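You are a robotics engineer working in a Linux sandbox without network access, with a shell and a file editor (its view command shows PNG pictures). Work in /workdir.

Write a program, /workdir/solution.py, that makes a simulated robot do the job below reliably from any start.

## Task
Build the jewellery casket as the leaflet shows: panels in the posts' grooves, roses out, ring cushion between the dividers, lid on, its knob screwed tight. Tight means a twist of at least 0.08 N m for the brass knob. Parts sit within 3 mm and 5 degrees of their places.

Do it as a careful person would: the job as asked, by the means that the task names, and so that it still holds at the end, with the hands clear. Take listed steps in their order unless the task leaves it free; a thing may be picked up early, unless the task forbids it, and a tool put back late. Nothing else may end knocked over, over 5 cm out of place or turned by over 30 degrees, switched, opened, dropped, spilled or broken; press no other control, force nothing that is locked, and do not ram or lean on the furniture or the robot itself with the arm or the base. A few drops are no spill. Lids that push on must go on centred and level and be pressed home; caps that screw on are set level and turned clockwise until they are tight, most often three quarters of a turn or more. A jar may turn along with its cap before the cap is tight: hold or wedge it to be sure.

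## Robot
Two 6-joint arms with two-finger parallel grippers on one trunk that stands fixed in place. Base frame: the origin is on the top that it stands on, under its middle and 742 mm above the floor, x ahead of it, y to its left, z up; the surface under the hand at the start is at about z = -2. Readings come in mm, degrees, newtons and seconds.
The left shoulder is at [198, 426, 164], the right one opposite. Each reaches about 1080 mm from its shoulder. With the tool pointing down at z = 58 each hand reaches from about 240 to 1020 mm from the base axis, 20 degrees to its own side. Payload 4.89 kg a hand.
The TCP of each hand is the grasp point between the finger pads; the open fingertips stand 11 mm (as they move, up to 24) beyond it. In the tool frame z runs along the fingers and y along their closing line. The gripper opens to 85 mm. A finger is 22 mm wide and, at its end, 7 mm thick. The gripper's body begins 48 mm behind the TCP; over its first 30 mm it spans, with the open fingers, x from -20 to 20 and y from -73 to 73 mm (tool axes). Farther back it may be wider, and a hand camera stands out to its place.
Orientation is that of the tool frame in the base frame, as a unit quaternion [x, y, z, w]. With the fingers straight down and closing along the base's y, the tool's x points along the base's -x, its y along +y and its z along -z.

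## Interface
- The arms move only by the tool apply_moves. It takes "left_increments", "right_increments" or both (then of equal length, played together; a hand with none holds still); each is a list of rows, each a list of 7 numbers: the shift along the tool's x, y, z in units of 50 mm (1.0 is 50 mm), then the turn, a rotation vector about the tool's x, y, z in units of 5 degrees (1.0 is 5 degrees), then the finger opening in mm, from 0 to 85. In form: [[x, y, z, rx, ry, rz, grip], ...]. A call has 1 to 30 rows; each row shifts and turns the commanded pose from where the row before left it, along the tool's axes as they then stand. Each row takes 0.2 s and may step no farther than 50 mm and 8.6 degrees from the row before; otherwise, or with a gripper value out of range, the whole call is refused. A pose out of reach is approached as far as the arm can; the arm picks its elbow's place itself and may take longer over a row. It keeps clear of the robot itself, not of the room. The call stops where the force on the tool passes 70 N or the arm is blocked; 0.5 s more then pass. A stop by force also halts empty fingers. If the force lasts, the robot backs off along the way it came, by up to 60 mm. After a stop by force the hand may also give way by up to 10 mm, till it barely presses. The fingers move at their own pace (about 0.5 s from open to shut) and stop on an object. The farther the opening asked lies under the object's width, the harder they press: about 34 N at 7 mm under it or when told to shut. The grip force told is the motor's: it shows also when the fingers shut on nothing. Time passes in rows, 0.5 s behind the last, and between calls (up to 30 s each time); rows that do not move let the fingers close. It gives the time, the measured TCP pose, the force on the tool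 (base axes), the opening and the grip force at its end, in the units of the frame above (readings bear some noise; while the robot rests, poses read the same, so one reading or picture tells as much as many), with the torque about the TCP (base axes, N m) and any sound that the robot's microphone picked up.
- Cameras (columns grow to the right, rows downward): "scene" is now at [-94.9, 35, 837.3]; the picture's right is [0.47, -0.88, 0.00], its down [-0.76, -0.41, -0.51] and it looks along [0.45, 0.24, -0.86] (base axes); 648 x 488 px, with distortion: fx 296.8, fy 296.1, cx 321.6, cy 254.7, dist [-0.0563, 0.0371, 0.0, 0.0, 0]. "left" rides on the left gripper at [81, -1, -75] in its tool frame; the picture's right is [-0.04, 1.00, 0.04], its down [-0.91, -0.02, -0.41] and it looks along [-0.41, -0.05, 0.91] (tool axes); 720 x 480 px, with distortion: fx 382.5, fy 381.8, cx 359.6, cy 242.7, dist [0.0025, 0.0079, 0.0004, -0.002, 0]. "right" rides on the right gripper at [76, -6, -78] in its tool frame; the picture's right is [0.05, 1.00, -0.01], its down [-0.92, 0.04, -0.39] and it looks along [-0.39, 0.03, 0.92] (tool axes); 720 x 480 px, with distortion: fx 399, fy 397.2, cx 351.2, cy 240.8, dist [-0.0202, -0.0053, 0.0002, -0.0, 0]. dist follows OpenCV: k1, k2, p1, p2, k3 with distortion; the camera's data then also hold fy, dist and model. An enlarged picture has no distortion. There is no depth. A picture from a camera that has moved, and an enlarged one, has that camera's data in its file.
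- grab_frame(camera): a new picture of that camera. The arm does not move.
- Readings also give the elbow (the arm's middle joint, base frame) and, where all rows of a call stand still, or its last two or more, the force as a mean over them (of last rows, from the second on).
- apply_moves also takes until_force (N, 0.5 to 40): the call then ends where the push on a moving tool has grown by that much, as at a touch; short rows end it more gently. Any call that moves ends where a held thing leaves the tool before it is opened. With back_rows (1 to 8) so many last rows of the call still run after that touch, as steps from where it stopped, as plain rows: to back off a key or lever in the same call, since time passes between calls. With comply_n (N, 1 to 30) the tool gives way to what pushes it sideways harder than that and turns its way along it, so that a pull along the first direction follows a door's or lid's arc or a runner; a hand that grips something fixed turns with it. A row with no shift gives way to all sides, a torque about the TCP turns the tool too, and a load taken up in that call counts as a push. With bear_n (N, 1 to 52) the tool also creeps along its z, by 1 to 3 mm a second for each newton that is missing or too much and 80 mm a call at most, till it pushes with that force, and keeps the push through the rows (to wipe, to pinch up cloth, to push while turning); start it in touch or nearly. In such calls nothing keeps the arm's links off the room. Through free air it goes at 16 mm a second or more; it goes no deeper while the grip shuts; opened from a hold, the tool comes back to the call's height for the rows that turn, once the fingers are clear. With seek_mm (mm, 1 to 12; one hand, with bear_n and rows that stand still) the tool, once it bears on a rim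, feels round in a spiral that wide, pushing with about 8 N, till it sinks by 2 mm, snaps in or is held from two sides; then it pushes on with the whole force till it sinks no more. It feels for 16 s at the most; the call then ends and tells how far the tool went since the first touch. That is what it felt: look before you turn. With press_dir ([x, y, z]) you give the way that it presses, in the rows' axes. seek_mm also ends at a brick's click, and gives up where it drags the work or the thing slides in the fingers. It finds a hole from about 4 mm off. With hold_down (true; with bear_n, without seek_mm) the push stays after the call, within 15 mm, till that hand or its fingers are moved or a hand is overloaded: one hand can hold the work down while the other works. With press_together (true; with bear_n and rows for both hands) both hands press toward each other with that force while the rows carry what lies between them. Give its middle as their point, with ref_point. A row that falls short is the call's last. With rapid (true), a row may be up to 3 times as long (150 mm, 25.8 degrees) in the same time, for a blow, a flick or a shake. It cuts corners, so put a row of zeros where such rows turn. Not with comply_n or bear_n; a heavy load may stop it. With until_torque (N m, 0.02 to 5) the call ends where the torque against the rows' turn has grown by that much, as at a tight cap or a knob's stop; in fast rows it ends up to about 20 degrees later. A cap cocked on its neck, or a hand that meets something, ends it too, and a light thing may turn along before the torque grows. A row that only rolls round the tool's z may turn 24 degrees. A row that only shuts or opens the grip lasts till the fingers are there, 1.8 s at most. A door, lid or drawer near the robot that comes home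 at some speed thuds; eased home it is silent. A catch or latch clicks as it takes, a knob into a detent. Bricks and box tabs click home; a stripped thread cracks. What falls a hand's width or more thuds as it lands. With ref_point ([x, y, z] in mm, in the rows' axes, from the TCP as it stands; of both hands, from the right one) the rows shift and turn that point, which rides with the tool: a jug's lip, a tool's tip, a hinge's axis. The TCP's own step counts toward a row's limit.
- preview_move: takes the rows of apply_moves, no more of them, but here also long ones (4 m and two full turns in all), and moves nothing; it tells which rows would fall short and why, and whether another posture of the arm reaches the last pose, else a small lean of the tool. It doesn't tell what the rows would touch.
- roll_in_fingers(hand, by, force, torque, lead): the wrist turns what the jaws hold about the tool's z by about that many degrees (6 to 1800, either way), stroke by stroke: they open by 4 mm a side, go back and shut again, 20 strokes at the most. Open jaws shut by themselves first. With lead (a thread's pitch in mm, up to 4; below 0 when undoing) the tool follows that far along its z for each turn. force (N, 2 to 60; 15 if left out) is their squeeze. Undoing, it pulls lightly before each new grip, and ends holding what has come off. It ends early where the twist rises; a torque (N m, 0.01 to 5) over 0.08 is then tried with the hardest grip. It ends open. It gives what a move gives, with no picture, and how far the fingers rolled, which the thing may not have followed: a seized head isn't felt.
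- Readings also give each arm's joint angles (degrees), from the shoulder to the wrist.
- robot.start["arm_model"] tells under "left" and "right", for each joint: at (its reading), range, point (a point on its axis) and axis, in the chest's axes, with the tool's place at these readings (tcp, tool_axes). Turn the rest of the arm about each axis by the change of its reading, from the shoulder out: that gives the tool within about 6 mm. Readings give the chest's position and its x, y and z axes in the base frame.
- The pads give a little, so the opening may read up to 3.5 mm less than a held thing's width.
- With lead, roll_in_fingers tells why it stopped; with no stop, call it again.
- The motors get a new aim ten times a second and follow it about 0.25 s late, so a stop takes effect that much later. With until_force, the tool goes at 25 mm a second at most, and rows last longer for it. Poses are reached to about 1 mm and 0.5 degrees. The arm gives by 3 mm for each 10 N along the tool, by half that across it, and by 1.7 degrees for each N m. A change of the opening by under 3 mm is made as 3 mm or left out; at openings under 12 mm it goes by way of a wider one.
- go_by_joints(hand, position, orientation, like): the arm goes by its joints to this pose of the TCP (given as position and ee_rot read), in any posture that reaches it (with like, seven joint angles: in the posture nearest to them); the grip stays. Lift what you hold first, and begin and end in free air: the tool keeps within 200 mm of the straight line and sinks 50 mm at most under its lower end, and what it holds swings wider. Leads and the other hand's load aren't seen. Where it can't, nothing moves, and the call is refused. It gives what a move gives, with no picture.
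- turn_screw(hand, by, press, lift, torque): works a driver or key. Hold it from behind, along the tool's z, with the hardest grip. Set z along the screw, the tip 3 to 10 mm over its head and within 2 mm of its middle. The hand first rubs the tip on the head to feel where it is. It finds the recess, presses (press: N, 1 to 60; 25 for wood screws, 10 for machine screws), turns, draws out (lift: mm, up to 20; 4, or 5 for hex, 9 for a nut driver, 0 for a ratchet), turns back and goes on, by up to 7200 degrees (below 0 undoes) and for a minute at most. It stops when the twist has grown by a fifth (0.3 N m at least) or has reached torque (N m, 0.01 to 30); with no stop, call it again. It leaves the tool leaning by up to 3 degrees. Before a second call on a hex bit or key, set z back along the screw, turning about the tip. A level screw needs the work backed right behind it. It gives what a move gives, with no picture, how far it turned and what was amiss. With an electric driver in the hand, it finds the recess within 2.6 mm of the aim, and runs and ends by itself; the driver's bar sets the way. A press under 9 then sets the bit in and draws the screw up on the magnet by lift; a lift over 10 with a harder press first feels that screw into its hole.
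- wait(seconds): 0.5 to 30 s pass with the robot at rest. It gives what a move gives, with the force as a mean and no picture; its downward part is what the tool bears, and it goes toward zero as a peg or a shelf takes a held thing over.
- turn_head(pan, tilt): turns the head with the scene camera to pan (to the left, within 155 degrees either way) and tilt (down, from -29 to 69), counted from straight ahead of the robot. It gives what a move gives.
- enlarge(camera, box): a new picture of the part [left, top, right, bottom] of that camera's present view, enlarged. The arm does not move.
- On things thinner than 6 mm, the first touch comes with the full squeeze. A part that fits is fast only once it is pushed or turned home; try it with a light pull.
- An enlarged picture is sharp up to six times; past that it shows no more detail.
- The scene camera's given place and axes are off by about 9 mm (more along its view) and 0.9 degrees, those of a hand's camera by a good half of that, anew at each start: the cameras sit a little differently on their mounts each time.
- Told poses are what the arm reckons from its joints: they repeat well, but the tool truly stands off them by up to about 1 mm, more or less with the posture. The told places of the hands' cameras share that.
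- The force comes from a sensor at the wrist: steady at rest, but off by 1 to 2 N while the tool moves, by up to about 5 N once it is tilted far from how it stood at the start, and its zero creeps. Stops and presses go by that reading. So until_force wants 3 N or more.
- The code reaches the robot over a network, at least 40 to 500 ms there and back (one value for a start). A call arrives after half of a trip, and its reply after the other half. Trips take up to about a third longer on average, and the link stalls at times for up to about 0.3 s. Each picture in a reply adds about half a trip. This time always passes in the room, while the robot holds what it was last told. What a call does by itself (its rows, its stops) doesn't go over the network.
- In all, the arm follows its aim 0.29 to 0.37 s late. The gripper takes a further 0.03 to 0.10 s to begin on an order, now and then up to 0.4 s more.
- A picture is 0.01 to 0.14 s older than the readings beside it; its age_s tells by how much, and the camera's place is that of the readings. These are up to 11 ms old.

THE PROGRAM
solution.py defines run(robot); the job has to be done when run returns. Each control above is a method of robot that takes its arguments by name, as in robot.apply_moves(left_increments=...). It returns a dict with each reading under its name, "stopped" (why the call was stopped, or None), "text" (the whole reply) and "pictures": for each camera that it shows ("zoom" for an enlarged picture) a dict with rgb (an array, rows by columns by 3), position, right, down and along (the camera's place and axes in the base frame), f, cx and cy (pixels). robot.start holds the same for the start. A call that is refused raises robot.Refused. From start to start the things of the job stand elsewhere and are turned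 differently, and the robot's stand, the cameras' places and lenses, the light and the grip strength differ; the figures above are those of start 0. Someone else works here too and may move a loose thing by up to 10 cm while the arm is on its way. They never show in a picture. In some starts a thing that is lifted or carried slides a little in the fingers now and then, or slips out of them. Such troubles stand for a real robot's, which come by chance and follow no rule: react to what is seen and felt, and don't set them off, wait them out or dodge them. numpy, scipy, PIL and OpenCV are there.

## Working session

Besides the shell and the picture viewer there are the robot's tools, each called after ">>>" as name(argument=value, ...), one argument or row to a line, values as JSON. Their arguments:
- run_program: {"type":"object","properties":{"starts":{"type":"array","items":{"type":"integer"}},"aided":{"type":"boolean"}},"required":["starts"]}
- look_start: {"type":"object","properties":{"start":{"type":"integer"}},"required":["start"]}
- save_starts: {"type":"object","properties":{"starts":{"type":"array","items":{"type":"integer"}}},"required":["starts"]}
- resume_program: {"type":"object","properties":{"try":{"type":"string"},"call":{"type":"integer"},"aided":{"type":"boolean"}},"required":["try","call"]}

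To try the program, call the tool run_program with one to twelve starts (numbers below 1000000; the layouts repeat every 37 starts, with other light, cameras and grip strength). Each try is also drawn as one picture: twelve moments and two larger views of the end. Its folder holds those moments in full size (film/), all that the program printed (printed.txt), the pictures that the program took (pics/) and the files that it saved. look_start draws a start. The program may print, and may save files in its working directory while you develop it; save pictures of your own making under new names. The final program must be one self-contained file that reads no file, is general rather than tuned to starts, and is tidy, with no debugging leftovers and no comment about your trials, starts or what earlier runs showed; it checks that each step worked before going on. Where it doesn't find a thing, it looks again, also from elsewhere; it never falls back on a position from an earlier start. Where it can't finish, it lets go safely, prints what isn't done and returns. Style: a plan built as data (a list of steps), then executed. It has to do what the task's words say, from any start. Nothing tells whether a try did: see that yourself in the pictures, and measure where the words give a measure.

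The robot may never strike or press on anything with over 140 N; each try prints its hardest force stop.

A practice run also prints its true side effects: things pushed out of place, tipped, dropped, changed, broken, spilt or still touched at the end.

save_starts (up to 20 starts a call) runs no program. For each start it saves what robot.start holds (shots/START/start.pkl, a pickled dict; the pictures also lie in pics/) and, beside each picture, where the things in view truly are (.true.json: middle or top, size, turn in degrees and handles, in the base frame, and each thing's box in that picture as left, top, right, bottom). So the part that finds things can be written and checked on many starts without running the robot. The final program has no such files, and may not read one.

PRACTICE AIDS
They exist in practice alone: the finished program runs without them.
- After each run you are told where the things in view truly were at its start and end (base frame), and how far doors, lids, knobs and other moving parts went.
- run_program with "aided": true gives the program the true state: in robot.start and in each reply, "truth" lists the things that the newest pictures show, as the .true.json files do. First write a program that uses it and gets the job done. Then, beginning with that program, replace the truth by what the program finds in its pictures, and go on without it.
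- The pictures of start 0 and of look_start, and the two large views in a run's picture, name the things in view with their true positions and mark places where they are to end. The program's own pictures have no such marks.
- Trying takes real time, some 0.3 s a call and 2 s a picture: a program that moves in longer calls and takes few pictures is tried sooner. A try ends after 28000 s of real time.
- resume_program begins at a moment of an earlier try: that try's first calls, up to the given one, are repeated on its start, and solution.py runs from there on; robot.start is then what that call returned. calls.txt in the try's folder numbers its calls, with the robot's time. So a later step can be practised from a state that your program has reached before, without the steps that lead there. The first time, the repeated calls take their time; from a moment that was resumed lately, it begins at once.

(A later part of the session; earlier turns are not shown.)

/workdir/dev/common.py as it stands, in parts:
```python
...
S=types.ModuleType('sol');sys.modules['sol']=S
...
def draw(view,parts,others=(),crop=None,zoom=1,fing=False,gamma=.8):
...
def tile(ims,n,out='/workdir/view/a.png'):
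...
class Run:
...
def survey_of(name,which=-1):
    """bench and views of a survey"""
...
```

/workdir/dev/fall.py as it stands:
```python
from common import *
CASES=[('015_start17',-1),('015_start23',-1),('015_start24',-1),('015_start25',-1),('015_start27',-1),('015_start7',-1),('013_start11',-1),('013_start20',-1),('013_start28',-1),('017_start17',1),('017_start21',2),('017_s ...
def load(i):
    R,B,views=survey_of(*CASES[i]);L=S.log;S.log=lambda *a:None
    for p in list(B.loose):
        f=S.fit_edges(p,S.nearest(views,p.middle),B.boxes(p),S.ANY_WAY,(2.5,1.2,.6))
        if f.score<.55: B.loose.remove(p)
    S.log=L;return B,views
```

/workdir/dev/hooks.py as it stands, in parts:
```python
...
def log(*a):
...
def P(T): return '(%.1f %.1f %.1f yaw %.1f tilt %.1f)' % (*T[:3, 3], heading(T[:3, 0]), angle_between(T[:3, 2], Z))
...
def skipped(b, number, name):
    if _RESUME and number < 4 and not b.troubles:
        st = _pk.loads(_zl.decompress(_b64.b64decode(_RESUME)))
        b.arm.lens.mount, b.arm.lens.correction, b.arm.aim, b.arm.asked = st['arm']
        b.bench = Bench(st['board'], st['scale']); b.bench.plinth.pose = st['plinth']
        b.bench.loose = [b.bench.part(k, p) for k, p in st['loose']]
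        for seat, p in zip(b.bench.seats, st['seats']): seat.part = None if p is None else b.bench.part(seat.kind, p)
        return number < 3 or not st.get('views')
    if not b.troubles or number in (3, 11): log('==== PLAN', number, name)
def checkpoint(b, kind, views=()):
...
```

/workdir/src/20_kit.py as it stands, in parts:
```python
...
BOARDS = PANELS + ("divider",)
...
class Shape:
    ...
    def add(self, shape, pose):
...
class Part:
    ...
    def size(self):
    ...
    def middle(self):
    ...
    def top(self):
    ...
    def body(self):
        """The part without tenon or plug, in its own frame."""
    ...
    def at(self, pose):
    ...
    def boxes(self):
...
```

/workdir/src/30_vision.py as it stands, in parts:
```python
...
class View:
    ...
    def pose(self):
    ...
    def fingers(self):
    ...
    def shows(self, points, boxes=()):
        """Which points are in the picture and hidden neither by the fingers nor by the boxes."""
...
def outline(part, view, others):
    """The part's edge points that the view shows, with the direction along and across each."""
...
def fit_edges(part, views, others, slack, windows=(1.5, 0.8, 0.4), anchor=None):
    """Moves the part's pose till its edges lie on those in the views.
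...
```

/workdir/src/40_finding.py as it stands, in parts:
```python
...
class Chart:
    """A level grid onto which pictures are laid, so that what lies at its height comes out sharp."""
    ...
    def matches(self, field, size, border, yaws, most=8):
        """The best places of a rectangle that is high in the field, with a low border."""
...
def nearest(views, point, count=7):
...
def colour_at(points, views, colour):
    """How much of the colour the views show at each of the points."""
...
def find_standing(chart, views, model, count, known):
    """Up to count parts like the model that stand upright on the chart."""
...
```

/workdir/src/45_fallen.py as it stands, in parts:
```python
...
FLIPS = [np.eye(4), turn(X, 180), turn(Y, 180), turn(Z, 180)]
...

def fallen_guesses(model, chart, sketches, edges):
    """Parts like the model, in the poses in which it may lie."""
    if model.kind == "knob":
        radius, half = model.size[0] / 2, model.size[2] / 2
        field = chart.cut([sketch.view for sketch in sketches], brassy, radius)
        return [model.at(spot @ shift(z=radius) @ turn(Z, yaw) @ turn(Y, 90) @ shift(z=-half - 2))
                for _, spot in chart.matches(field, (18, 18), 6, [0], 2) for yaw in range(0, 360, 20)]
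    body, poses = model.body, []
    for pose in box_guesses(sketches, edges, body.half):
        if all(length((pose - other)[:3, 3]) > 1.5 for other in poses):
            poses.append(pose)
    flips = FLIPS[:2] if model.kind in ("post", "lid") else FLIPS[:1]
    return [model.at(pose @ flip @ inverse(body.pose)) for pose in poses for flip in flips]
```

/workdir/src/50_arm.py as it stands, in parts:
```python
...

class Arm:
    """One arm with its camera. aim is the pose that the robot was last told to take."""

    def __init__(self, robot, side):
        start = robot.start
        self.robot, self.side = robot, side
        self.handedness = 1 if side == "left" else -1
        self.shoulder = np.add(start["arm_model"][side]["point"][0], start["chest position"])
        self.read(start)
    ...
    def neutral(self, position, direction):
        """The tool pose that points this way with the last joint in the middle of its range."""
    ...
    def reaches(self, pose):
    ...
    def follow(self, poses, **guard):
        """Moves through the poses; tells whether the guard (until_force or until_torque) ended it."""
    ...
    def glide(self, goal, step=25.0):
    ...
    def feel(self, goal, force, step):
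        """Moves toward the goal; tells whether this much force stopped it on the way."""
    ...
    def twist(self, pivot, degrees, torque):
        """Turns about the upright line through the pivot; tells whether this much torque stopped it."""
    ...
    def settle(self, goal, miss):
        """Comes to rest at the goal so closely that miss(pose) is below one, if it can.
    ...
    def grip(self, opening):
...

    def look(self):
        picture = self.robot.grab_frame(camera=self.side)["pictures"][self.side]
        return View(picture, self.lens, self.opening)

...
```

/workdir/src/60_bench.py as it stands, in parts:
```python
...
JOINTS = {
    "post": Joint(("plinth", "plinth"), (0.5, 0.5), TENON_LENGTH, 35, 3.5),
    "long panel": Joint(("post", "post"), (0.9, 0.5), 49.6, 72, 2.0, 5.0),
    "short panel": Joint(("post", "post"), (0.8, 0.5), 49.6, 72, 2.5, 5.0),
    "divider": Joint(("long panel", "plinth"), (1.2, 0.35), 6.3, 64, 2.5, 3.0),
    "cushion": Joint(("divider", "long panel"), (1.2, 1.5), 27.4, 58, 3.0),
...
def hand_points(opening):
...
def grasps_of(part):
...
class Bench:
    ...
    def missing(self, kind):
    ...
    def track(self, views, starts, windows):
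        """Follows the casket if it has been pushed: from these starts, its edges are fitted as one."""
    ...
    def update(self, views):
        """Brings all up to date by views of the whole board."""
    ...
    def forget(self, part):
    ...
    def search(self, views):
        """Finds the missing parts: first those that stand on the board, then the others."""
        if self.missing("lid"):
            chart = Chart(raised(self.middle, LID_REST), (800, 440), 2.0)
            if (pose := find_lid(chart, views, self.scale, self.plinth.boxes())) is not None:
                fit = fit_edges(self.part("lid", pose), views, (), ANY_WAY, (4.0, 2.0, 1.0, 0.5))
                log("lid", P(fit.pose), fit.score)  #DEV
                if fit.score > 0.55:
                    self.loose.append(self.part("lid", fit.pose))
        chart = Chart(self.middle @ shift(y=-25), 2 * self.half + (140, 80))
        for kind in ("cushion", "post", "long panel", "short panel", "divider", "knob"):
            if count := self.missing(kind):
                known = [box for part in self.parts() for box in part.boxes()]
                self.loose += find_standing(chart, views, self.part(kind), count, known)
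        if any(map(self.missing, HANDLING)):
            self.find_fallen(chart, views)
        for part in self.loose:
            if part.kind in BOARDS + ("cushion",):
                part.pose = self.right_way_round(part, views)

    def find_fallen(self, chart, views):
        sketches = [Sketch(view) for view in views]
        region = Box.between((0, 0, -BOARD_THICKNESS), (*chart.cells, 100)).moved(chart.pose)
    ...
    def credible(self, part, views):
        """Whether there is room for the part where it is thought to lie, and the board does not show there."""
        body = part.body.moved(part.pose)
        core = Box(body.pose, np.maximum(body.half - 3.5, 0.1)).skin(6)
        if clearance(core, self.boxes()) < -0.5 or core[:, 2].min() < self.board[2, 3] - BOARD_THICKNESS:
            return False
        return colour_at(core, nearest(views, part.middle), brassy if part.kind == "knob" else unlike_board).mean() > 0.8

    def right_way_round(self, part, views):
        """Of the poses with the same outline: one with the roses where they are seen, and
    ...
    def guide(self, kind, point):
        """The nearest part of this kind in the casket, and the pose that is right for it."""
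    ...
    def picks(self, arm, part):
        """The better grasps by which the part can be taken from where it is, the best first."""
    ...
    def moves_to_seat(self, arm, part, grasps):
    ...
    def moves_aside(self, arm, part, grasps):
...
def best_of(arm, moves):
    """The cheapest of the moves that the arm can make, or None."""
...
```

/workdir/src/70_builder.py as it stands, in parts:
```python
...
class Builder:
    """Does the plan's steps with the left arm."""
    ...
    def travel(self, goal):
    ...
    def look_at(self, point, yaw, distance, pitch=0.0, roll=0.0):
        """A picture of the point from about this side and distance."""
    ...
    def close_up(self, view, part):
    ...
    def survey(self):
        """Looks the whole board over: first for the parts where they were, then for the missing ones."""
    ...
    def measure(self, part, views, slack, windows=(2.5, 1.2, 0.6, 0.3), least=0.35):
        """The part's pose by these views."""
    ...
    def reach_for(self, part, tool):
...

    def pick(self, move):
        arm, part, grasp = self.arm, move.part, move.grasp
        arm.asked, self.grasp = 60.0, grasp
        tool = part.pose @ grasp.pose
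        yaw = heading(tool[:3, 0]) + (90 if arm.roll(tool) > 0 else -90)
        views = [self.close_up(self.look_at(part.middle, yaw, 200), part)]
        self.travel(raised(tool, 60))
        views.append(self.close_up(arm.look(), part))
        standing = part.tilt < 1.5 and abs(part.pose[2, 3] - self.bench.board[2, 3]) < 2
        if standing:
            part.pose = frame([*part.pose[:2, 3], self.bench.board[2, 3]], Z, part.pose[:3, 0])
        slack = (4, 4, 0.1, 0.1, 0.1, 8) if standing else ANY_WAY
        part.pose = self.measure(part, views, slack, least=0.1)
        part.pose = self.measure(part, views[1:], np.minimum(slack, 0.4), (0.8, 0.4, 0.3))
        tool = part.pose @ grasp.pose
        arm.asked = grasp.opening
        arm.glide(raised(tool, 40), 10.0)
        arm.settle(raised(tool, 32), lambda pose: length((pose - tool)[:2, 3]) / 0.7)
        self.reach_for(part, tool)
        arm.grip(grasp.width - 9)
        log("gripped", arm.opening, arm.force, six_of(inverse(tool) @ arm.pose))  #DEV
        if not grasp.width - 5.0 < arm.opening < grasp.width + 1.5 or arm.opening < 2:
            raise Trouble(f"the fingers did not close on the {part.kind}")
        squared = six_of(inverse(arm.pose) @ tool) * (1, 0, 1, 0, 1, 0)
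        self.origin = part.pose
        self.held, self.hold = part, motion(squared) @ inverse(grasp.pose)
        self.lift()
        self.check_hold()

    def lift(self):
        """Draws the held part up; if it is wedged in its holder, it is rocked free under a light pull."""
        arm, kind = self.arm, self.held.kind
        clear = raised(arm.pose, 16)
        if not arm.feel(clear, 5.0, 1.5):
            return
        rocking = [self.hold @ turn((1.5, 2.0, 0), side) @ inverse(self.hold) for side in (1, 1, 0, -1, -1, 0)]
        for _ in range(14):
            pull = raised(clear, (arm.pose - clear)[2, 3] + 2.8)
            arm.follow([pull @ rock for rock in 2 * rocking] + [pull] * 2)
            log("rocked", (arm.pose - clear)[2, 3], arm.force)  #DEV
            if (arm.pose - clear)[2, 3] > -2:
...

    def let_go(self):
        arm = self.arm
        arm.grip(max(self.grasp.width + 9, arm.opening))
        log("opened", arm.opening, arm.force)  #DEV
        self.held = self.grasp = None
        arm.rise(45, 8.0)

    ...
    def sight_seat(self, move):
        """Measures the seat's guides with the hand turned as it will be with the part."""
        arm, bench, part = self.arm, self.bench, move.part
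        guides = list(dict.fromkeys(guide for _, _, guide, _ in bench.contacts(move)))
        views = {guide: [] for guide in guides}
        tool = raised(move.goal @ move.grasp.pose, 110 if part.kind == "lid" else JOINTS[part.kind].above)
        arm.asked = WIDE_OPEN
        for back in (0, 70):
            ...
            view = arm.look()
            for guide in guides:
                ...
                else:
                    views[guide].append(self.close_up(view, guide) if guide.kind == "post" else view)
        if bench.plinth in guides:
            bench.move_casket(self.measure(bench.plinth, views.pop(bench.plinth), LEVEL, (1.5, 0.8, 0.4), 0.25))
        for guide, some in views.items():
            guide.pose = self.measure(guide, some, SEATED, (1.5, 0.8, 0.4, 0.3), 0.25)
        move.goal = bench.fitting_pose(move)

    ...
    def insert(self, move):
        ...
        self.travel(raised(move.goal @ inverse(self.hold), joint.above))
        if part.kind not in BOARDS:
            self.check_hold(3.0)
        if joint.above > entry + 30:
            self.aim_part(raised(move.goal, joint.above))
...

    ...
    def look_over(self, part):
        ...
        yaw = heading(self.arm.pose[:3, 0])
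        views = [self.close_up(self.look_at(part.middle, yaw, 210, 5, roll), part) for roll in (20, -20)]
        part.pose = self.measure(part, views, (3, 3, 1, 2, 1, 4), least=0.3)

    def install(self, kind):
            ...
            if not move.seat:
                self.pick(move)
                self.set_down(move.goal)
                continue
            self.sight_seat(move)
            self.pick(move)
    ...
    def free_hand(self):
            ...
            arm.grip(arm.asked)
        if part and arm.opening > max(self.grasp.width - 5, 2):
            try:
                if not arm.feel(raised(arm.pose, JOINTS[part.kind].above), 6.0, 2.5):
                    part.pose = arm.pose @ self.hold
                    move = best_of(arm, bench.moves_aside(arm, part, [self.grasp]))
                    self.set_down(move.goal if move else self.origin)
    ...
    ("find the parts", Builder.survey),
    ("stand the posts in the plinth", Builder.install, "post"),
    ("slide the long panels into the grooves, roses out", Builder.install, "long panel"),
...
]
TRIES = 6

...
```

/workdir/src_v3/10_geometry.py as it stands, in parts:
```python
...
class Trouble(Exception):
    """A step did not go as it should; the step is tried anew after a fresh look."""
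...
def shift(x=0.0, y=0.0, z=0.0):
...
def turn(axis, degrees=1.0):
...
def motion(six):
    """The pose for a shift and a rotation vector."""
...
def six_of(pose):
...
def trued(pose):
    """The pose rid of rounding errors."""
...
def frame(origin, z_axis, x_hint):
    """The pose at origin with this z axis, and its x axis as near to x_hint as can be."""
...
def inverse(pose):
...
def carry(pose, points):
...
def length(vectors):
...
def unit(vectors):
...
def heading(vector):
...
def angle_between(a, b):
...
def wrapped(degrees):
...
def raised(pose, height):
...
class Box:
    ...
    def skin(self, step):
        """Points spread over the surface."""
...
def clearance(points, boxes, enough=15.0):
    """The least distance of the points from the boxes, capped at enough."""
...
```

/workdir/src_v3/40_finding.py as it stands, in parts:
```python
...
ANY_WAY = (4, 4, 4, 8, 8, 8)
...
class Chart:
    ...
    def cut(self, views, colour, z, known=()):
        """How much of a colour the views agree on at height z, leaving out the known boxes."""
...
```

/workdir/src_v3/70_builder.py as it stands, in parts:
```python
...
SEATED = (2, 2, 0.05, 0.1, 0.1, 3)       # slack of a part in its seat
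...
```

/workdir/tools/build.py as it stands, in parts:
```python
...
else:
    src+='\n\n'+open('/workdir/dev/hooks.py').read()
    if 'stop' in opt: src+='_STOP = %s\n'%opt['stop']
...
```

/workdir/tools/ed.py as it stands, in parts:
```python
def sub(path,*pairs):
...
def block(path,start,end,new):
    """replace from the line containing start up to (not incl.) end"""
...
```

```bash
cd /workdir && cat > /tmp/e2.py <<'EOF'
import sys; sys.path.insert(0,'/workdir/tools')
from ed import sub, block
block('src/70_builder.py','    def pick(self, move):','    def let_go(self):','''    def pick(self, move):
        arm, part, grasp = self.arm, move.part, move.grasp
        arm.asked, self.grasp = max(60.0, grasp.opening), grasp
        tool = part.pose @ grasp.pose
        yaw = heading(arm.neutral(part.middle, -Z)[:3, 0]) - arm.roll(tool) + (90 if arm.roll(tool) > 0 else -90)
        views = [self.close_up(self.look_at(part.middle, yaw, 200), part)]
        self.travel(backed(tool, 60))
        views.append(self.close_up(arm.look(), part))
        standing = part.tilt < 1.5 and abs(part.pose[2, 3] - self.bench.board[2, 3]) < 2
        if standing:
            part.pose = frame([*part.pose[:2, 3], self.bench.board[2, 3]], Z, part.pose[:3, 0])
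        slack = (4, 4, 0.1, 0.1, 0.1, 8) if standing else ANY_WAY
        part.pose = self.measure(part, views, slack, least=0.1)
        part.pose = self.measure(part, views[1:], np.minimum(slack, 0.4), (0.8, 0.4, 0.3))
        tool = part.pose @ grasp.pose
        arm.asked = grasp.opening
        arm.glide(backed(tool, 40), 10.0)
        arm.settle(backed(tool, 32), lambda pose: length((pose - backed(tool, 32))[:2, 3]) / 0.7)
        self.reach_for(part, tool)
        arm.grip(grasp.width - 9)
        log("gripped", arm.opening, arm.force, six_of(inverse(tool) @ arm.pose))  #DEV
        if not arm.holds(grasp.width):
            raise Trouble(f"the fingers did not close on the {part.kind}")
        squared = six_of(inverse(arm.pose) @ tool) * (1, 0, 1, 0, 1, 0)
        self.origin = part.pose
        self.held, self.hold = part, motion(squared) @ inverse(grasp.pose)
        if arm.feel(raised(arm.pose, 16), 5.0, 1.5):
            self.work_loose()

    def work_loose(self):
        """Frees the held part from a holder in which it is wedged, by rocking it under a light pull."""
        arm, part = self.arm, self.held
        askew = wrapped(4 * heading((inverse(self.bench.board) @ part.pose)[:3, 0])) / 4
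        if part.kind == "post" and not part.fallen and abs(askew) < 15:
            arm.twist(part.middle, -askew, 0.25)
            if not arm.feel(raised(arm.pose, 16), 5.0, 1.5):
                return
        rocking = [self.hold @ turn((1.5, 2.0, 0), side) @ inverse(self.hold) for side in (1, 1, 0, -1, -1, 0)]
        for _ in range(16):
            pull = raised(arm.pose, 2.8)
            arm.follow([pull @ rock for rock in 2 * rocking] + [pull] * 2)
            log("rocked", (arm.pose @ self.hold - self.origin)[:3, 3], arm.force)  #DEV
            if not arm.feel(raised(arm.pose, 16), 5.0, 1.5):
                raise Trouble(f"the {part.kind} was wedged and has to be gripped anew")
        self.let_go()
        raise Trouble(f"the {part.kind} is stuck")

    def check_hold(self, slack, windows):
        """Measures how the part lies in the fingers."""
        part, view = self.held, self.arm.look()
        part.pose = trued(view.tool @ self.hold)
        views = [view if part.kind == "lid" else self.close_up(view, part)]
        part.pose = self.measure(part, views, slack, windows, 0.5 if part.kind in BOARDS + ("post",) else 0.2)
        self.hold = trued(inverse(view.tool) @ part.pose)
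        log("hold", six_of(self.hold @ self.grasp.pose))  #DEV

    def set_down(self, goal):
        arm, tool = self.arm, goal @ inverse(self.hold)
        self.travel(raised(tool, 25))
        if not arm.feel(raised(tool, 10), 4.0, 2.5) and not arm.feel(raised(tool, -8), 3.5, 0.7):
            raise Trouble(f"nothing bears the {self.held.kind}")
        self.held.pose = goal
        self.let_go()

    def put_aside(self, move):
        """Stands a part on a free spot of the board, where it can be gripped anew."""
        self.pick(move)
        self.set_down(move.goal)
        self.bench.forget(move.part)
        self.survey()

    def stand_up(self):
        """Stands up the parts that lie or lean, the uppermost first, as far as there is room to."""
        arm, bench = self.arm, self.bench
        for _ in bench.seats:
            fallen = sorted((part for part in bench.loose if part.fallen), key=lambda part: -part.middle[2])
            moves = (best_of(arm, bench.moves_aside(arm, part, bench.picks(arm, part))) for part in fallen)
            if not (move := next(filter(None, moves), None)):
                return
            checkpoint(self, "stand up")  #DEV
            log("MOVE", move.part.kind, P(move.part.pose), "pitch", move.grasp.pitch, "cost %.1f" % move.cost, P(move.goal))  #DEV
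            self.put_aside(move)

''')
sub('src/70_builder.py',
'''        if part.kind not in BOARDS:
            self.check_hold(3.0)
''','''        if part.kind in ("cushion", "lid"):
            self.check_hold((1, 1, 3, 0.4, 0.4, 0.5), (4.0, 2.0, 1.0, 0.5, 0.3))
''',
'''            self.check_hold()
        goal = part.pose''','''            slack = (1.5, 0.3, 0.05, 0.03, 0.05, 0.03) if part.kind in BOARDS else (1, 1, 0.1, 0.4, 0.4, 0.5)
            self.check_hold(slack, (1.5, 0.8, 0.4, 0.3))
        goal = part.pose''',
'''                self.pick(move)
                self.set_down(move.goal)
                continue
''','''                self.put_aside(move)
                continue
''',
'''        views = [self.close_up(self.look_at(part.middle, yaw, 210, 5, roll), part) for roll in (20, -20)]
        part.pose = self.measure(part, views, (3, 3, 1, 2, 1, 4), least=0.3)
''','''        views, close_ups = [], []
        for roll in (20, -20):
            views.append(self.look_at(part.middle, yaw, 210, 5, roll))
            close_ups.append(self.close_up(views[-1], part))
        part.pose = self.measure(part, close_ups, (3, 3, 1, 2, 1, 4), least=0.3)
        if part.kind not in ("lid", "knob"):
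            self.bench.track(views, [self.bench.plinth.pose], (2.0, 1.0, 0.5))
''',
'''        if part and arm.opening > max(self.grasp.width - 5, 2):
            try:
                if not arm.feel(raised(arm.pose, JOINTS[part.kind].above), 6.0, 2.5):
                    part.pose = arm.pose @ self.hold
''','''        if part and arm.holds(self.grasp.width):
            try:
                caught = arm.feel(raised(arm.pose, JOINTS[part.kind].above), 6.0, 2.5)
                part.pose = arm.pose @ self.hold
                if not caught:
''',
'''                else:
                    views[guide].append(''','''                elif view.shows(guide.top[None], bench.boxes(guide))[0]:
                    views[guide].append(''',
'''        for guide, some in views.items():
            guide.pose = self.measure(guide, some, SEATED''','''        for guide in filter(views.get, views):
            guide.pose = self.measure(guide, views[guide], SEATED''',
'''    ("stand the posts in''','''    ("stand up what lies", Builder.stand_up),
    ("stand the posts in''','TRIES = 6','TRIES = 8')
sub('src/50_arm.py','''    def look(self):''','''    def holds(self, width):
        """Whether the fingers have closed on a thing of this width."""
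        return max(width - 5.0, 2.0) < self.opening < width + 2.0

    def look(self):''','''class Arm:''','''def backed(tool, height):
    """The tool moved up by about this much without its fingers sweeping what lies between them."""
    return shift(*height * unit(Z - tool[2, 1] * tool[:3, 1])) @ tool


class Arm:''')
sub('dev/hooks.py','number in (3, 11)','number in (3, 12)')
EOF
python /tmp/e2.py; grep -n "self.close_up(view, guide)" -B6 -A8 src/70_builder.py; cat dev/t3.py; cat dev/t1.py
```

```text
269-            self.travel(shift(*-back * unit(tool[:2, 0])) @ tool)
270-            view = arm.look()
271-            for guide in guides:
272-                if guide is bench.plinth:
273-                    views[guide] += [view, self.close_up(view, part.at(move.goal))]
274-                elif view.shows(guide.top[None], bench.boxes(guide))[0]:
275:                    views[guide].append(self.close_up(view, guide) if guide.kind == "post" else view)
276-        if bench.plinth in guides:
277-            bench.move_casket(self.measure(bench.plinth, views.pop(bench.plinth), LEVEL, (1.5, 0.8, 0.4), 0.25))
278-        for guide in filter(views.get, views):
279-            guide.pose = self.measure(guide, views[guide], SEATED, (1.5, 0.8, 0.4, 0.3), 0.25)
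280-        move.goal = bench.fitting_pose(move)
281-
282-    def aim_part(self, pose):
283-        """Brings the held part to rest closely over the spot of this pose."""
from fall import *
ims=[]
for i in (0,1,2,3,11):
    B,views=load(i);B.loose=[p for p in B.loose if p.kind!='knob']
    chart=S.Chart(B.middle@S.shift(y=-25),2*B.half+(140,80))
    sk=[types.SimpleNamespace(view=v) for v in views]
    gs=S.fallen_guesses(B.part('knob'),chart,sk,[])
    fs=[S.fit_edges(g,S.nearest(views,g.middle),B.boxes(),S.ANY_WAY,(3,1.5,.7)) for g in gs]
    print(i,np.array([f.score for f in fs]))
    for part in (slice(0,18),slice(18,36)):
        p=B.part('knob',max(fs[part]).pose);nv=S.nearest(views,p.middle)
        core=S.Box(p.pose@p.body.pose,p.body.half-3.5).skin(6)
        print('   ',S.carry(S.inverse(B.board),p.middle),p.tilt,S.colour_at(core,nv,S.brassy).mean(),B.credible(p,views))
        nv=[v for v in nv if v.shows(p.middle[None])[0]] or nv
        ims+=[draw(v,[p],crop=200) for v in (nv*2)[:2]]
tile(ims,8)
from fall import *
ims=[]
for i in map(int,sys.argv[2:]):
    R,B,views=survey_of(*CASES[i]);print(CASES[i])
    S.log=lambda *a: print('  ',*a) if a[0].split()[0] in('fallen',) else None
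    t=time.time();B.update(views);print('  time %.0f'%(time.time()-t),{k:B.missing(k) for k in S.HANDLING if B.missing(k)})
    for p in B.loose:
        if p.tilt>5:
            v=max(views,key=lambda v:v.shows(p.hull().corners()).sum()*100-S.length(v.eye-p.middle))
            im=draw(v,[p],B.boxes(p),crop=240);cv2.putText(im,'%d %s'%(i,p.kind),(3,14),0,.5,(255,255,0));ims.append(im)
pickle.dump(ims,open(sys.argv[1],'wb'))
```

```bash
cd /workdir && cat > /tmp/e3.py <<'EOF'
import sys; sys.path.insert(0,'/workdir/tools')
from ed import sub, block
sub('src/70_builder.py','''elif view.shows(guide.top[None], bench.boxes(guide))[0]:''','''elif len(outline(guide, view, bench.boxes(guide))[0]) > 25:''',
'''heading(arm.neutral(part.middle, -Z)[:3, 0]) - arm.roll(tool) + (90''','''heading(tool[:3, 0]) + (90''')
block('src/45_fallen.py','def fallen_guesses','    body, poses = model.body','''def knob_guesses(model, chart, views):
    """The knob, lying every way, where the views agree best on a patch of brass."""
    patches = [(score, carry(spot, z * Z)) for z in range(3, 100, 3)
               for score, spot in chart.matches(chart.cut(views, brassy, z), (20, 20), 6, [0], 2)]
    middles = []
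    for _, middle in sorted(patches, key=lambda patch: -patch[0]):
        if all(length((middle - other)[:2]) > 40 for other in middles):
            middles.append(middle)
    ways = [turn(Z, yaw) @ turn(Y, 90) for yaw in range(0, 360, 24)] + FLIPS[:2]
    return [model.at(shift(*middle) @ way @ shift(z=-0.58 * model.size[2])) for middle in middles[:2] for way in ways]


def fallen_guesses(model, chart, sketches, edges):
    """Parts like the model, in the poses in which it may lie."""
    if model.kind == "knob":
        return knob_guesses(model, chart, [sketch.view for sketch in sketches])
''')
EOF
python /tmp/e3.py; cd dev; cat > t3.py <<'EOF'
from fall import *
ims=[]
for i in (0,1,2,3,11):
    B,views=load(i);B.loose=[p for p in B.loose if p.kind!='knob']
    chart=S.Chart(B.middle@S.shift(y=-25),2*B.half+(140,80))
    t=time.time();gs=S.knob_guesses(B.part('knob'),chart,views);print('t',time.time()-t)
    fs=[S.fit_edges(g,S.nearest(views,g.middle),B.boxes(),S.ANY_WAY,(3,1.5,.7)) for g in gs]
    print(i,np.array([f.score for f in fs]),sum(B.credible(g,views) for g in gs[:17]),sum(B.credible(g,views) for g in gs[17:]))
    for part in (slice(0,17),slice(17,34)):
        p=B.part('knob',max(fs[part]).pose);nv=S.nearest(views,p.middle)
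        f2=S.fit_edges(p,nv,B.boxes(),S.ANY_WAY,(3,1.5,.7));p.pose=f2.pose
        core=S.Box(p.pose@p.body.pose,p.body.half-3.5).skin(6)
        print('   ',S.carry(S.inverse(B.board),gs[part][0].middle),S.carry(S.inverse(B.board),p.middle),p.tilt,f2.score,S.colour_at(core,nv,S.brassy).mean(),B.credible(p,views))
        nv=[v for v in nv if v.shows(p.middle[None])[0]] or nv
        if part.start==0: ims+=[draw(v,[p],crop=200) for v in (nv*3)[:3]]
tile(ims,8)
EOF
python t3.py
```

```text
t 4.275849103927612
0 [0.33 0.42 0.56 0.35 0.39 0.38 0.4  0.37 0.4  0.38 0.38 0.33 0.35 0.43 0.36 0.4  0.41 0.24 0.2  0.27 0.25 0.22 0.21 0.2  0.19 0.2  0.25 0.24 0.24 0.24 0.22 0.26 0.22
 0.22] 1 9
    [ 262.57 -112.75   15.  ] [ 264.49 -112.2    10.95] 68.97042690418075 0.6063539770882508 0.7697813125028884 False
    [390.57 113.25  12.  ] [398.21 120.69   6.38] 125.87322984505384 0.2685102998775176 0.9614579973347258 True
t 4.098717927932739
1 [0.36 0.39 0.37 0.31 0.31 0.29 0.37 0.34 0.4  0.38 0.35 0.32 0.3  0.31 0.32 0.52 0.55 0.27 0.26 0.28 0.25 0.28 0.26 0.25 0.27 0.27 0.29 0.26 0.3  0.28 0.24 0.29 0.23
 0.24] 17 17
    [ 250.35 -165.99   12.  ] [ 249.74 -164.81   12.17] 179.3754236268168 0.5445976694748697 0.8547545475744163 True
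    [385.35  17.01  87.  ] [389.9   18.24  78.63] 68.8569406539449 0.3379865071835972 0.9995931942354549 True
t 4.2823264598846436
2 [0.33 0.35 0.42 0.39 0.38 0.35 0.35 0.37 0.33 0.33 0.36 0.33 0.35 0.43 0.4  0.42 0.48 0.28 0.32 0.27 0.33 0.36 0.27 0.25 0.23 0.27 0.29 0.23 0.28 0.31 0.35 0.24 0.32
 0.28] 17 11
    [ 355.07 -104.6     3.  ] [ 353.05 -102.83    9.6 ] 167.73291641871896 0.4484567128037175 0.8172965416346084 True
    [392.07  57.4   24.  ] [401.06  62.75  16.13] 109.0959786262154 0.35007613393220643 0.9987063211473551 True
t 3.83868408203125
3 [0.29 0.24 0.28 0.28 0.31 0.23 0.25 0.25 0.24 0.25 0.31 0.3  0.28 0.29 0.19 0.26 0.26 0.64 0.43 0.43 0.37 0.37 0.33 0.35 0.34 0.39 0.38 0.41 0.39 0.34 0.39 0.48 0.45
 0.45] 11 1
    [386.08 111.92  24.  ] [390.5  115.22  21.11] 127.24528487536962 0.26801273885913873 0.9440897572785616 True
    [ 248.08 -102.08    9.  ] [ 248.82 -102.3    12.91] 91.8907066903524 0.6380974169782591 0.8539834521174657 True
t 3.7155072689056396
11 [0.35 0.36 0.51 0.57 0.49 0.32 0.32 0.36 0.32 0.32 0.36 0.32 0.29 0.31 0.35 0.35 0.39 0.17 0.24 0.29 0.23 0.26 0.23 0.19 0.18 0.22 0.23 0.2  0.22 0.31 0.23 0.22 0.23
 0.21] 11 12
    [ 229.58 -126.7    12.  ] [ 229.64 -122.79   12.04] 92.15725951027648 0.5773915054315059 0.930646125407833 True
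    [383.58  54.3   33.  ] [388.1   58.06  25.56] 91.75028777185588 0.28709188171240985 0.9659090909090909 True
```

View /workdir/view/a.png

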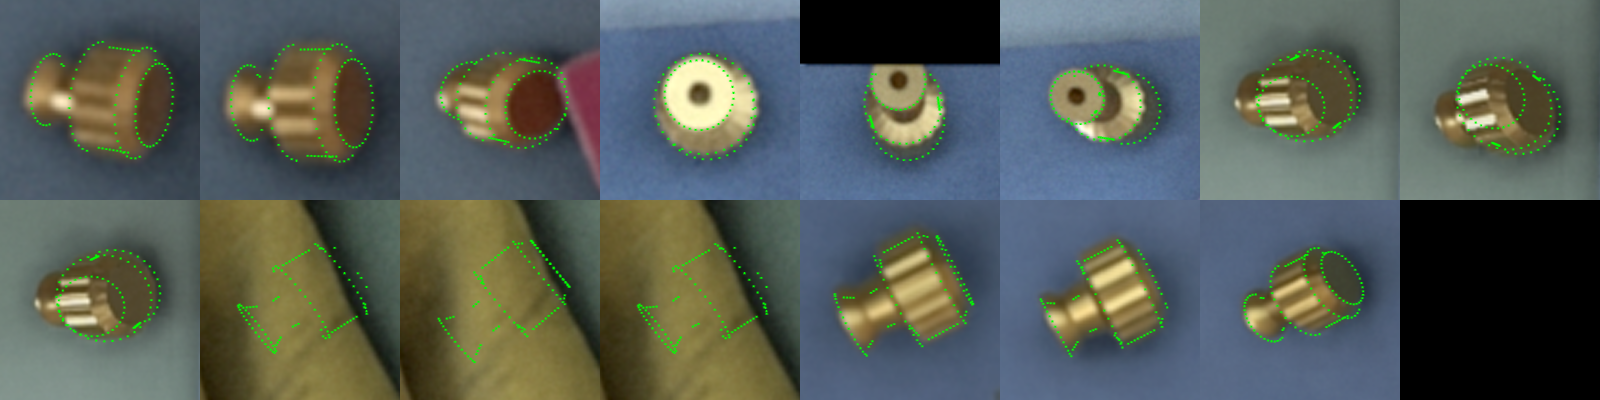

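```bash
cd /workdir && cat > /tmp/e4.py <<'EOF'
import sys; sys.path.insert(0,'/workdir/tools')
from ed import sub, block
block('src/45_fallen.py','def knob_guesses','def fallen_guesses','''def knob_guesses(model, chart, views):
    """The knob as it may lie where the views agree best on a patch of brass."""
    patches = [(score, carry(spot, z * Z)) for z in range(3, 100, 3)
               for score, spot in chart.matches(chart.cut(views, brassy, z), (20, 20), 6, [0], 3)]
    middles, guesses = [], []
    for _, middle in sorted(patches, key=lambda patch: -patch[0]):
        if all(length((middle - other)[:2]) > 40 for other in middles):
            middles.append(middle)
    ways = [turn(Z, yaw) @ turn(Y, tilt) for yaw in range(0, 360, 24) for tilt in (70, 90)] + FLIPS[:2]
    for middle in middles[:4]:
        poses = shift(*middle) @ ways @ shift(z=-0.58 * model.size[2])
        fits = sorted(fit_edges(model.at(pose), nearest(views, middle), (), ANY_WAY, (3.0, 1.5, 0.7)) for pose in poses)
        guesses += [model.at(fit.pose) for fit in fits[-3:]]
    return guesses


''')
sub('src/60_bench.py','''        return colour_at(core, nearest(views, part.middle), brassy if part.kind == "knob" else unlike_board).mean() > 0.8''',
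'''        colour, least = (brassy, 0.6) if part.kind == "knob" else (unlike_board, 0.8)
        return colour_at(core, nearest(views, part.middle), colour).mean() > least''',
'''                part.pose = self.right_way_round(part, views)
''','''                part.pose = self.right_way_round(part, views)
            if part.kind == "knob" and part.fallen:
                part.pose = frame(part.pose[:3, 3], part.pose[:3, 2], Z)
''')
EOF
python /tmp/e4.py; cd dev; cat > t3.py <<'EOF'
from fall import *
ims=[]
for i in (0,1,2,3,11):
    B,views=load(i);B.loose=[p for p in B.loose if p.kind!='knob']
    chart=S.Chart(B.middle@S.shift(y=-25),2*B.half+(140,80))
    t=time.time();gs=S.knob_guesses(B.part('knob'),chart,views);print('t',time.time()-t)
    fs=[S.fit_edges(g,S.nearest(views,g.middle),B.boxes(),S.ANY_WAY,(3,1.5,.7)) for g in gs]
    print(i,np.array([f.score for f in fs]),[int(B.credible(g,views)) for g in gs])
    p=B.part('knob',max(fs).pose);print(S.carry(S.inverse(B.board),p.middle),p.tilt,B.credible(p,views))
# standing knobs
for r in (10,12,15,30,33,34):
    R,B,views=survey_of('017_start%d'%r,0);chart=S.Chart(B.middle@S.shift(y=-25),2*B.half+(140,80))
    S.find_standing(chart,views,B.part('knob'),1,B.plinth.boxes())
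EOF
python t3.py
```

```text
t 11.075416803359985
0 [0.6  0.6  0.6  0.23 0.27 0.25 0.3  0.4  0.32 0.29 0.31 0.26] [1, 1, 1, 1, 1, 1, 1, 1, 1, 1, 1, 1]
[ 264.49 -112.19   10.92] 68.97519019010053 True
t 8.868518352508545
1 [0.4  0.51 0.54 0.32 0.34 0.3  0.31 0.32 0.36 0.31 0.44 0.42] [1, 1, 1, 1, 1, 1, 1, 1, 1, 1, 1, 1]
[ 249.74 -164.81   12.17] 179.3754236268168 True
t 8.157247543334961
2 [0.47 0.45 0.73 0.33 0.38 0.35 0.29 0.28 0.24 0.32 0.32 0.32] [1, 1, 1, 1, 1, 1, 1, 1, 1, 1, 1, 1]
[ 358.98 -102.55    2.56] 69.6307418579551 True
t 9.215970277786255
3 [0.3  0.33 0.27 0.64 0.64 0.64 0.33 0.33 0.32 0.31 0.39 0.38] [1, 1, 1, 1, 1, 1, 1, 1, 1, 1, 1, 1]
[ 248.85 -102.28   12.93] 91.97511558432575 True
t 9.379676103591919
11 [0.58 0.58 0.58 0.31 0.26 0.29 0.19 0.3  0.27 0.23 0.28 0.37] [1, 1, 1, 1, 1, 1, 1, 1, 1, 1, 1, 1]
[ 229.61 -122.68   12.02] 92.26331183707684 True
standing knob match 0.60 fit 0.65 cover 1.00 (108.5 156.7 6.0 yaw -138.0 tilt 0.3)
standing knob match 0.70 fit 0.69 cover 1.00 (170.1 102.7 -0.7 yaw -137.7 tilt 0.4)
standing knob match 0.74 fit 0.70 cover 1.00 (153.6 133.2 6.1 yaw -140.4 tilt 0.1)
standing knob match 0.70 fit 0.68 cover 1.00 (200.1 146.3 0.2 yaw -128.1 tilt 0.3)
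standing knob match 0.73 fit 0.69 cover 1.00 (197.4 179.5 1.1 yaw -132.3 tilt 0.2)
standing knob match 0.71 fit 0.64 cover 1.00 (149.0 125.4 9.2 yaw -139.3 tilt 0.5)
```

```bash
cd /workdir/dev && cat >> fall.py <<'EOF'
def fake_arm(side='left'):
    a=S.Arm.__new__(S.Arm);a.handedness=1 if side=='left' else -1;a.shoulder=np.array([60.,420*a.handedness,164.]);a.can_reach=lambda p:True;return a
def updated(i):
    import os
    R,B,views=survey_of(*CASES[i]);f='/tmp/upd%d.pkl'%i;L=S.log;S.log=lambda *a:None
    if not os.path.exists(f):
        B.update(views);pickle.dump([(p.kind,p.pose) for p in B.loose],open(f,'wb'))
    B.loose=[B.part(k,p) for k,p in pickle.load(open(f,'rb'))];S.log=L;return B,views
EOF
python - <<'EOF'
from common import *
R=Run('017_start12');s=R.rec[0][3];print(np.add(s['arm_model']['left']['point'][0],s['chest position']),np.add(s['arm_model']['right']['point'][0],s['chest position']))
EOF
cat > t4.py <<'EOF'
from fall import *
arm=fake_arm()
for i in map(int,sys.argv[1:]):
    B,views=updated(i);print(i,CASES[i],{k:B.missing(k) for k in S.HANDLING if B.missing(k)})
    for p in B.loose:
        if p.tilt>5 and p.kind not in S.BOARDS:
            t=time.time();g=B.picks(arm,p);t1=time.time()-t;m=S.best_of(arm,list(B.moves_aside(arm,p,g)) if p.fallen else list(B.moves_to_seat(arm,p,g)))
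            print('  ',p.kind,S.carry(S.inverse(B.board),p.middle).round(),'tilt %.0f'%p.tilt,[(x.pitch,round(x.cost,1)) for x in g[:6]],m and (m.grasp.pitch,round(m.cost,1),S.carry(S.inverse(B.board),m.goal[:3,3]).round(),'lean %.0f'%S.angle_between((p.pose@m.grasp.pose)[:3,2],-S.Z)),'%.1f %.1f s'%(t1,time.time()-t))
EOF
(OMP_NUM_THREADS=1 python t4.py 5 6 7 8 10 11 12 > /tmp/a.txt 2>&1 & OMP_NUM_THREADS=1 python t4.py 0 1 2 3 > /tmp/b.txt 2>&1; wait); cat /tmp/a.txt /tmp/b.txt | sed 's/np.float64//g'
```

```text
[ 60. 420. 164.] [  60. -420.  164.]
5 ('015_start7', -1) {'short panel': 1}
   post [ -48. -229.    1.] tilt 90 [] None 0.3 1.3 s
   post [  41. -177.    9.] tilt 90 [(-30, (8.3)), (-45, (8.6)), (-60, (8.8)), (-75, (8.9)), (-30, (9.4)), (-45, (9.9))] (-30, (9.1), array([ 142., -113.,    0.]), 'lean 60') 0.8 1.0 s
   post [ -48. -139.   21.] tilt 90 [(-30, (7.9)), (-75, (8.7)), (-45, (8.7)), (-60, (8.7)), (75, (9.1)), (-30, (9.1))] (-30, (8.6), array([-128., -158.,    0.]), 'lean 60') 0.9 1.1 s
6 ('013_start11', -1) {}
   post [ -60. -140.   25.] tilt 47 [(0, (3.0)), (0, (3.3)), (0, (3.3)), (-8, (3.4)), (0, (3.6)), (0, (3.6))] (0, (3.1), array([-125.,  -96.,    0.]), 'lean 47') 2.1 2.2 s
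7 ('013_start20', -1) {}
   post [  38. -138.   26.] tilt 44 [(8, (2.7)), (8, (3.0)), (8, (3.1)), (15, (3.2)), (8, (3.2)), (8, (3.4))] (8, (3.1), array([229., -84.,   0.]), 'lean 36') 2.1 2.2 s
8 ('013_start28', -1) {}
   post [ -58. -100.    8.] tilt 90 [] None 0.9 1.8 s
10 ('017_start21', 2) {}
   lid [125.  21.  47.] tilt 25 [(0, (0.7)), (0, (0.9)), (0, (2.3)), (0, (2.3)), (0, (2.4)), (0, (2.7))] (0, (1.8), array([-1.,  0., 58.]), 'lean 25') 0.0 0.1 s
11 ('017_start29', -1) {}
   knob [ 230. -123.   12.] tilt 92 [] None 1.5 2.0 s
12 ('017_start31', 4) {}
   lid [141.  44.  45.] tilt 28 [(0, (0.8)), (0, (0.9)), (0, (2.6)), (0, (2.6)), (0, (2.8)), (0, (2.8))] (0, (1.9), array([-0., -1., 61.]), 'lean 28') 0.0 0.1 s
0 ('015_start17', -1) {}
   knob [ 264. -112.   11.] tilt 69 [(-45, (5.8)), (45, (6.2)), (-45, (6.6)), (60, (6.6)), (-30, (6.8)), (45, (6.9))] (-30, (9.7), array([ 295., -119.,    0.]), 'lean 39') 5.2 5.4 s
   post [  94. -172.    9.] tilt 89 [] None 0.9 1.8 s
1 ('015_start23', -1) {}
   post [  28. -106.   16.] tilt 105 [(-60, (9.3)), (75, (9.4)), (-75, (9.8)), (-60, (9.9)), (75, (10.0)), (-60, (10.0))] (75, (13.2), array([-135., -131.,    0.]), 'lean 30') 0.5 2.1 s
   knob [ 250. -165.   12.] tilt 179 [] None 0.1 0.7 s
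2 ('015_start24', -1) {}
   knob [ 359. -103.    3.] tilt 70 [] None 2.9 3.5 s
   post [  29. -150.   22.] tilt 90 [(-30, (7.5)), (60, (8.6)), (-30, (8.6)), (75, (8.7)), (-45, (8.9)), (75, (8.9))] (-30, (8.7), array([ 264., -120.,    0.]), 'lean 60') 0.9 1.1 s
3 ('015_start25', -1) {}
   knob [ 249. -102.   13.] tilt 92 [] None 2.5 3.3 s
   post [  50. -142.   22.] tilt 91 [] None 0.8 1.7 s
```

```bash
cd /workdir/dev && cat > t5.py <<'EOF'
from fall import *
import collections
arm=fake_arm()
for i,kind in ((5,'post'),(8,'post'),(11,'knob'),(0,'post'),(2,'knob'),(3,'knob'),(3,'post')):
    B,views=updated(i)
    for p in [p for p in B.loose if p.kind==kind and p.fallen][:1]:
        ob=B.boxes(p)+B.surroundings;c=collections.defaultdict(list)
        for g in S.grasps_of(p):
            t=p.pose@g.pose;lean=S.angle_between(t[:3,2],-S.Z)
            if lean>78 or abs(t[2,1])>.4: continue
            r=all(arm.reaches(S.raised(t,u)) for u in (0,90))
            hp=S.carry(t,S.HAND_POINTS)-S.Z;fp=S.carry(t,S.hand_points(round(g.opening))[len(hp):])-S.Z
            c[(round(lean),'camup' if t[2,0]>0 else 'camdown')].append((int(r),round(S.clearance(hp,ob),1),round(S.clearance(fp,ob),1),round(arm.roll(t)),round(S.length((S.carry(t,-S.WRIST*S.Z)-arm.shoulder)[:2]))))
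        print(i,kind,p.middle.round(),'axis',p.pose[:3,2].round(2))
        for k in sorted(c): print('    ',k,[float(x) for x in max(c[k],key=lambda x:min(x[1:3]))])
EOF
python t5.py
```

```text
5 post [365. 478.   7.] axis [-0.48  0.88 -0.01]
     (15, 'camdown') [1.0, 15.0, -3.4, 115.0, 299.0]
     (15, 'camup') [1.0, 15.0, -3.4, -65.0, 299.0]
     (30, 'camdown') [1.0, 15.0, -5.0, 130.0, 303.0]
     (30, 'camup') [1.0, 15.0, -5.0, -50.0, 303.0]
     (45, 'camdown') [1.0, -15.1, -5.7, 144.0, 315.0]
     (45, 'camup') [1.0, 15.0, -5.7, -36.0, 315.0]
     (60, 'camdown') [1.0, -47.2, -11.3, 157.0, 330.0]
     (60, 'camup') [1.0, 13.2, -5.3, -23.0, 330.0]
     (75, 'camdown') [0.0, -49.4, -10.0, 168.0, 341.0]
     (75, 'camup') [1.0, -12.5, -4.0, -12.0, 341.0]
8 post [362. 345.   9.] axis [ 1.   -0.01  0.01]
     (15, 'camdown') [0.0, 8.9, -3.7, -170.0, 390.0]
     (15, 'camup') [1.0, 8.9, -3.7, 10.0, 390.0]
     (30, 'camdown') [0.0, 2.7, -4.7, -172.0, 451.0]
     (30, 'camup') [1.0, 2.7, -4.7, 8.0, 451.0]
     (45, 'camdown') [0.0, -5.2, -4.5, -174.0, 504.0]
     (45, 'camup') [1.0, 1.1, -4.5, 6.0, 504.0]
     (60, 'camdown') [0.0, -38.0, -5.7, -176.0, 545.0]
     (60, 'camup') [1.0, -1.2, -5.5, 4.0, 545.0]
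     (75, 'camdown') [0.0, -49.6, -9.9, -178.0, 571.0]
     (75, 'camup') [1.0, -27.7, -7.6, 2.0, 570.0]
11 knob [158. 184.  12.] axis [ 0.3   0.95 -0.04]
     (32, 'camdown') [0.0, 9.9, 2.9, 127.0, 172.0]
     (32, 'camup') [0.0, 15.0, 2.9, -53.0, 172.0]
     (47, 'camdown') [0.0, -11.8, 2.2, 154.0, 164.0]
     (47, 'camup') [0.0, 15.0, 2.2, -26.0, 164.0]
     (62, 'camdown') [0.0, -44.0, 2.6, 168.0, 167.0]
     (62, 'camup') [0.0, 15.0, 2.6, -12.0, 167.0]
     (77, 'camdown') [0.0, -48.9, 3.8, 176.0, 175.0]
     (77, 'camup') [0.0, -7.9, 3.8, -4.0, 175.0]
0 post [301. 357.   8.] axis [0.3  0.95 0.02]
     (14, 'camdown') [1.0, 6.3, -2.0, 139.0, 276.0]
     (14, 'camup') [1.0, 6.3, -2.0, -41.0, 276.0]
     (29, 'camdown') [1.0, 4.0, -2.0, 150.0, 301.0]
     (29, 'camup') [1.0, 4.0, -2.0, -30.0, 301.0]
     (44, 'camdown') [1.0, -4.2, -1.8, 158.0, 330.0]
     (44, 'camup') [1.0, -0.7, -1.8, -22.0, 330.0]
     (59, 'camdown') [1.0, -37.0, -2.1, 165.0, 356.0]
     (59, 'camup') [1.0, -2.1, -2.0, -15.0, 356.0]
     (74, 'camdown') [0.0, -49.5, -13.9, 171.0, 373.0]
     (74, 'camup') [1.0, -3.0, -2.3, -9.0, 373.0]
2 knob [107. 108.   2.] axis [0.56 0.75 0.35]
     (10, 'camdown') [1.0, 15.0, -1.0, 81.0, 283.0]
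     (10, 'camup') [1.0, 15.0, -1.0, -99.0, 283.0]
     (25, 'camdown') [1.0, 3.1, -3.0, 97.0, 249.0]
     (25, 'camup') [1.0, 15.0, -3.0, -83.0, 249.0]
     (40, 'camdown') [1.0, -10.5, -4.1, 118.0, 231.0]
     (40, 'camup') [1.0, 15.0, -4.1, -62.0, 231.0]
     (55, 'camdown') [1.0, -34.6, -4.3, 140.0, 225.0]
     (55, 'camup') [1.0, 6.1, -4.3, -40.0, 225.0]
     (70, 'camdown') [1.0, -48.8, -3.4, 159.0, 226.0]
     (70, 'camup') [1.0, -12.4, -3.4, -21.0, 226.0]
3 knob [191. 163.  11.] axis [ 1.   -0.01 -0.03]
     (32, 'camdown') [1.0, 0.9, -1.6, 161.0, 374.0]
     (32, 'camup') [1.0, 15.0, -1.6, -19.0, 374.0]
     (47, 'camdown') [1.0, -10.1, -5.4, 167.0, 413.0]
     (47, 'camup') [1.0, 14.2, -5.4, -13.0, 413.0]
     (62, 'camdown') [0.0, -42.4, -11.7, 172.0, 445.0]
     (62, 'camup') [1.0, -3.8, -11.7, -8.0, 445.0]
     (77, 'camdown') [0.0, -49.0, -12.7, 176.0, 464.0]
     (77, 'camup') [1.0, -6.2, -12.5, -4.0, 464.0]
3 post [313. 325.  20.] axis [-0.77 -0.64 -0.01]
     (16, 'camdown') [1.0, 15.0, -1.9, -43.0, 237.0]
     (16, 'camup') [1.0, 15.0, -1.9, 137.0, 237.0]
     (31, 'camdown') [1.0, 8.5, -4.0, -55.0, 233.0]
     (31, 'camup') [1.0, 12.5, -4.0, 125.0, 233.0]
     (46, 'camdown') [1.0, -10.4, -6.0, -66.0, 242.0]
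     (46, 'camup') [1.0, 6.2, -5.0, 114.0, 242.0]
     (61, 'camdown') [1.0, -26.8, -5.8, -76.0, 257.0]
     (61, 'camup') [1.0, 1.4, -5.0, 104.0, 257.0]
     (76, 'camdown') [0.0, -48.9, -5.8, -88.0, 268.0]
     (76, 'camup') [0.0, -8.9, -5.8, 92.0, 268.0]
```

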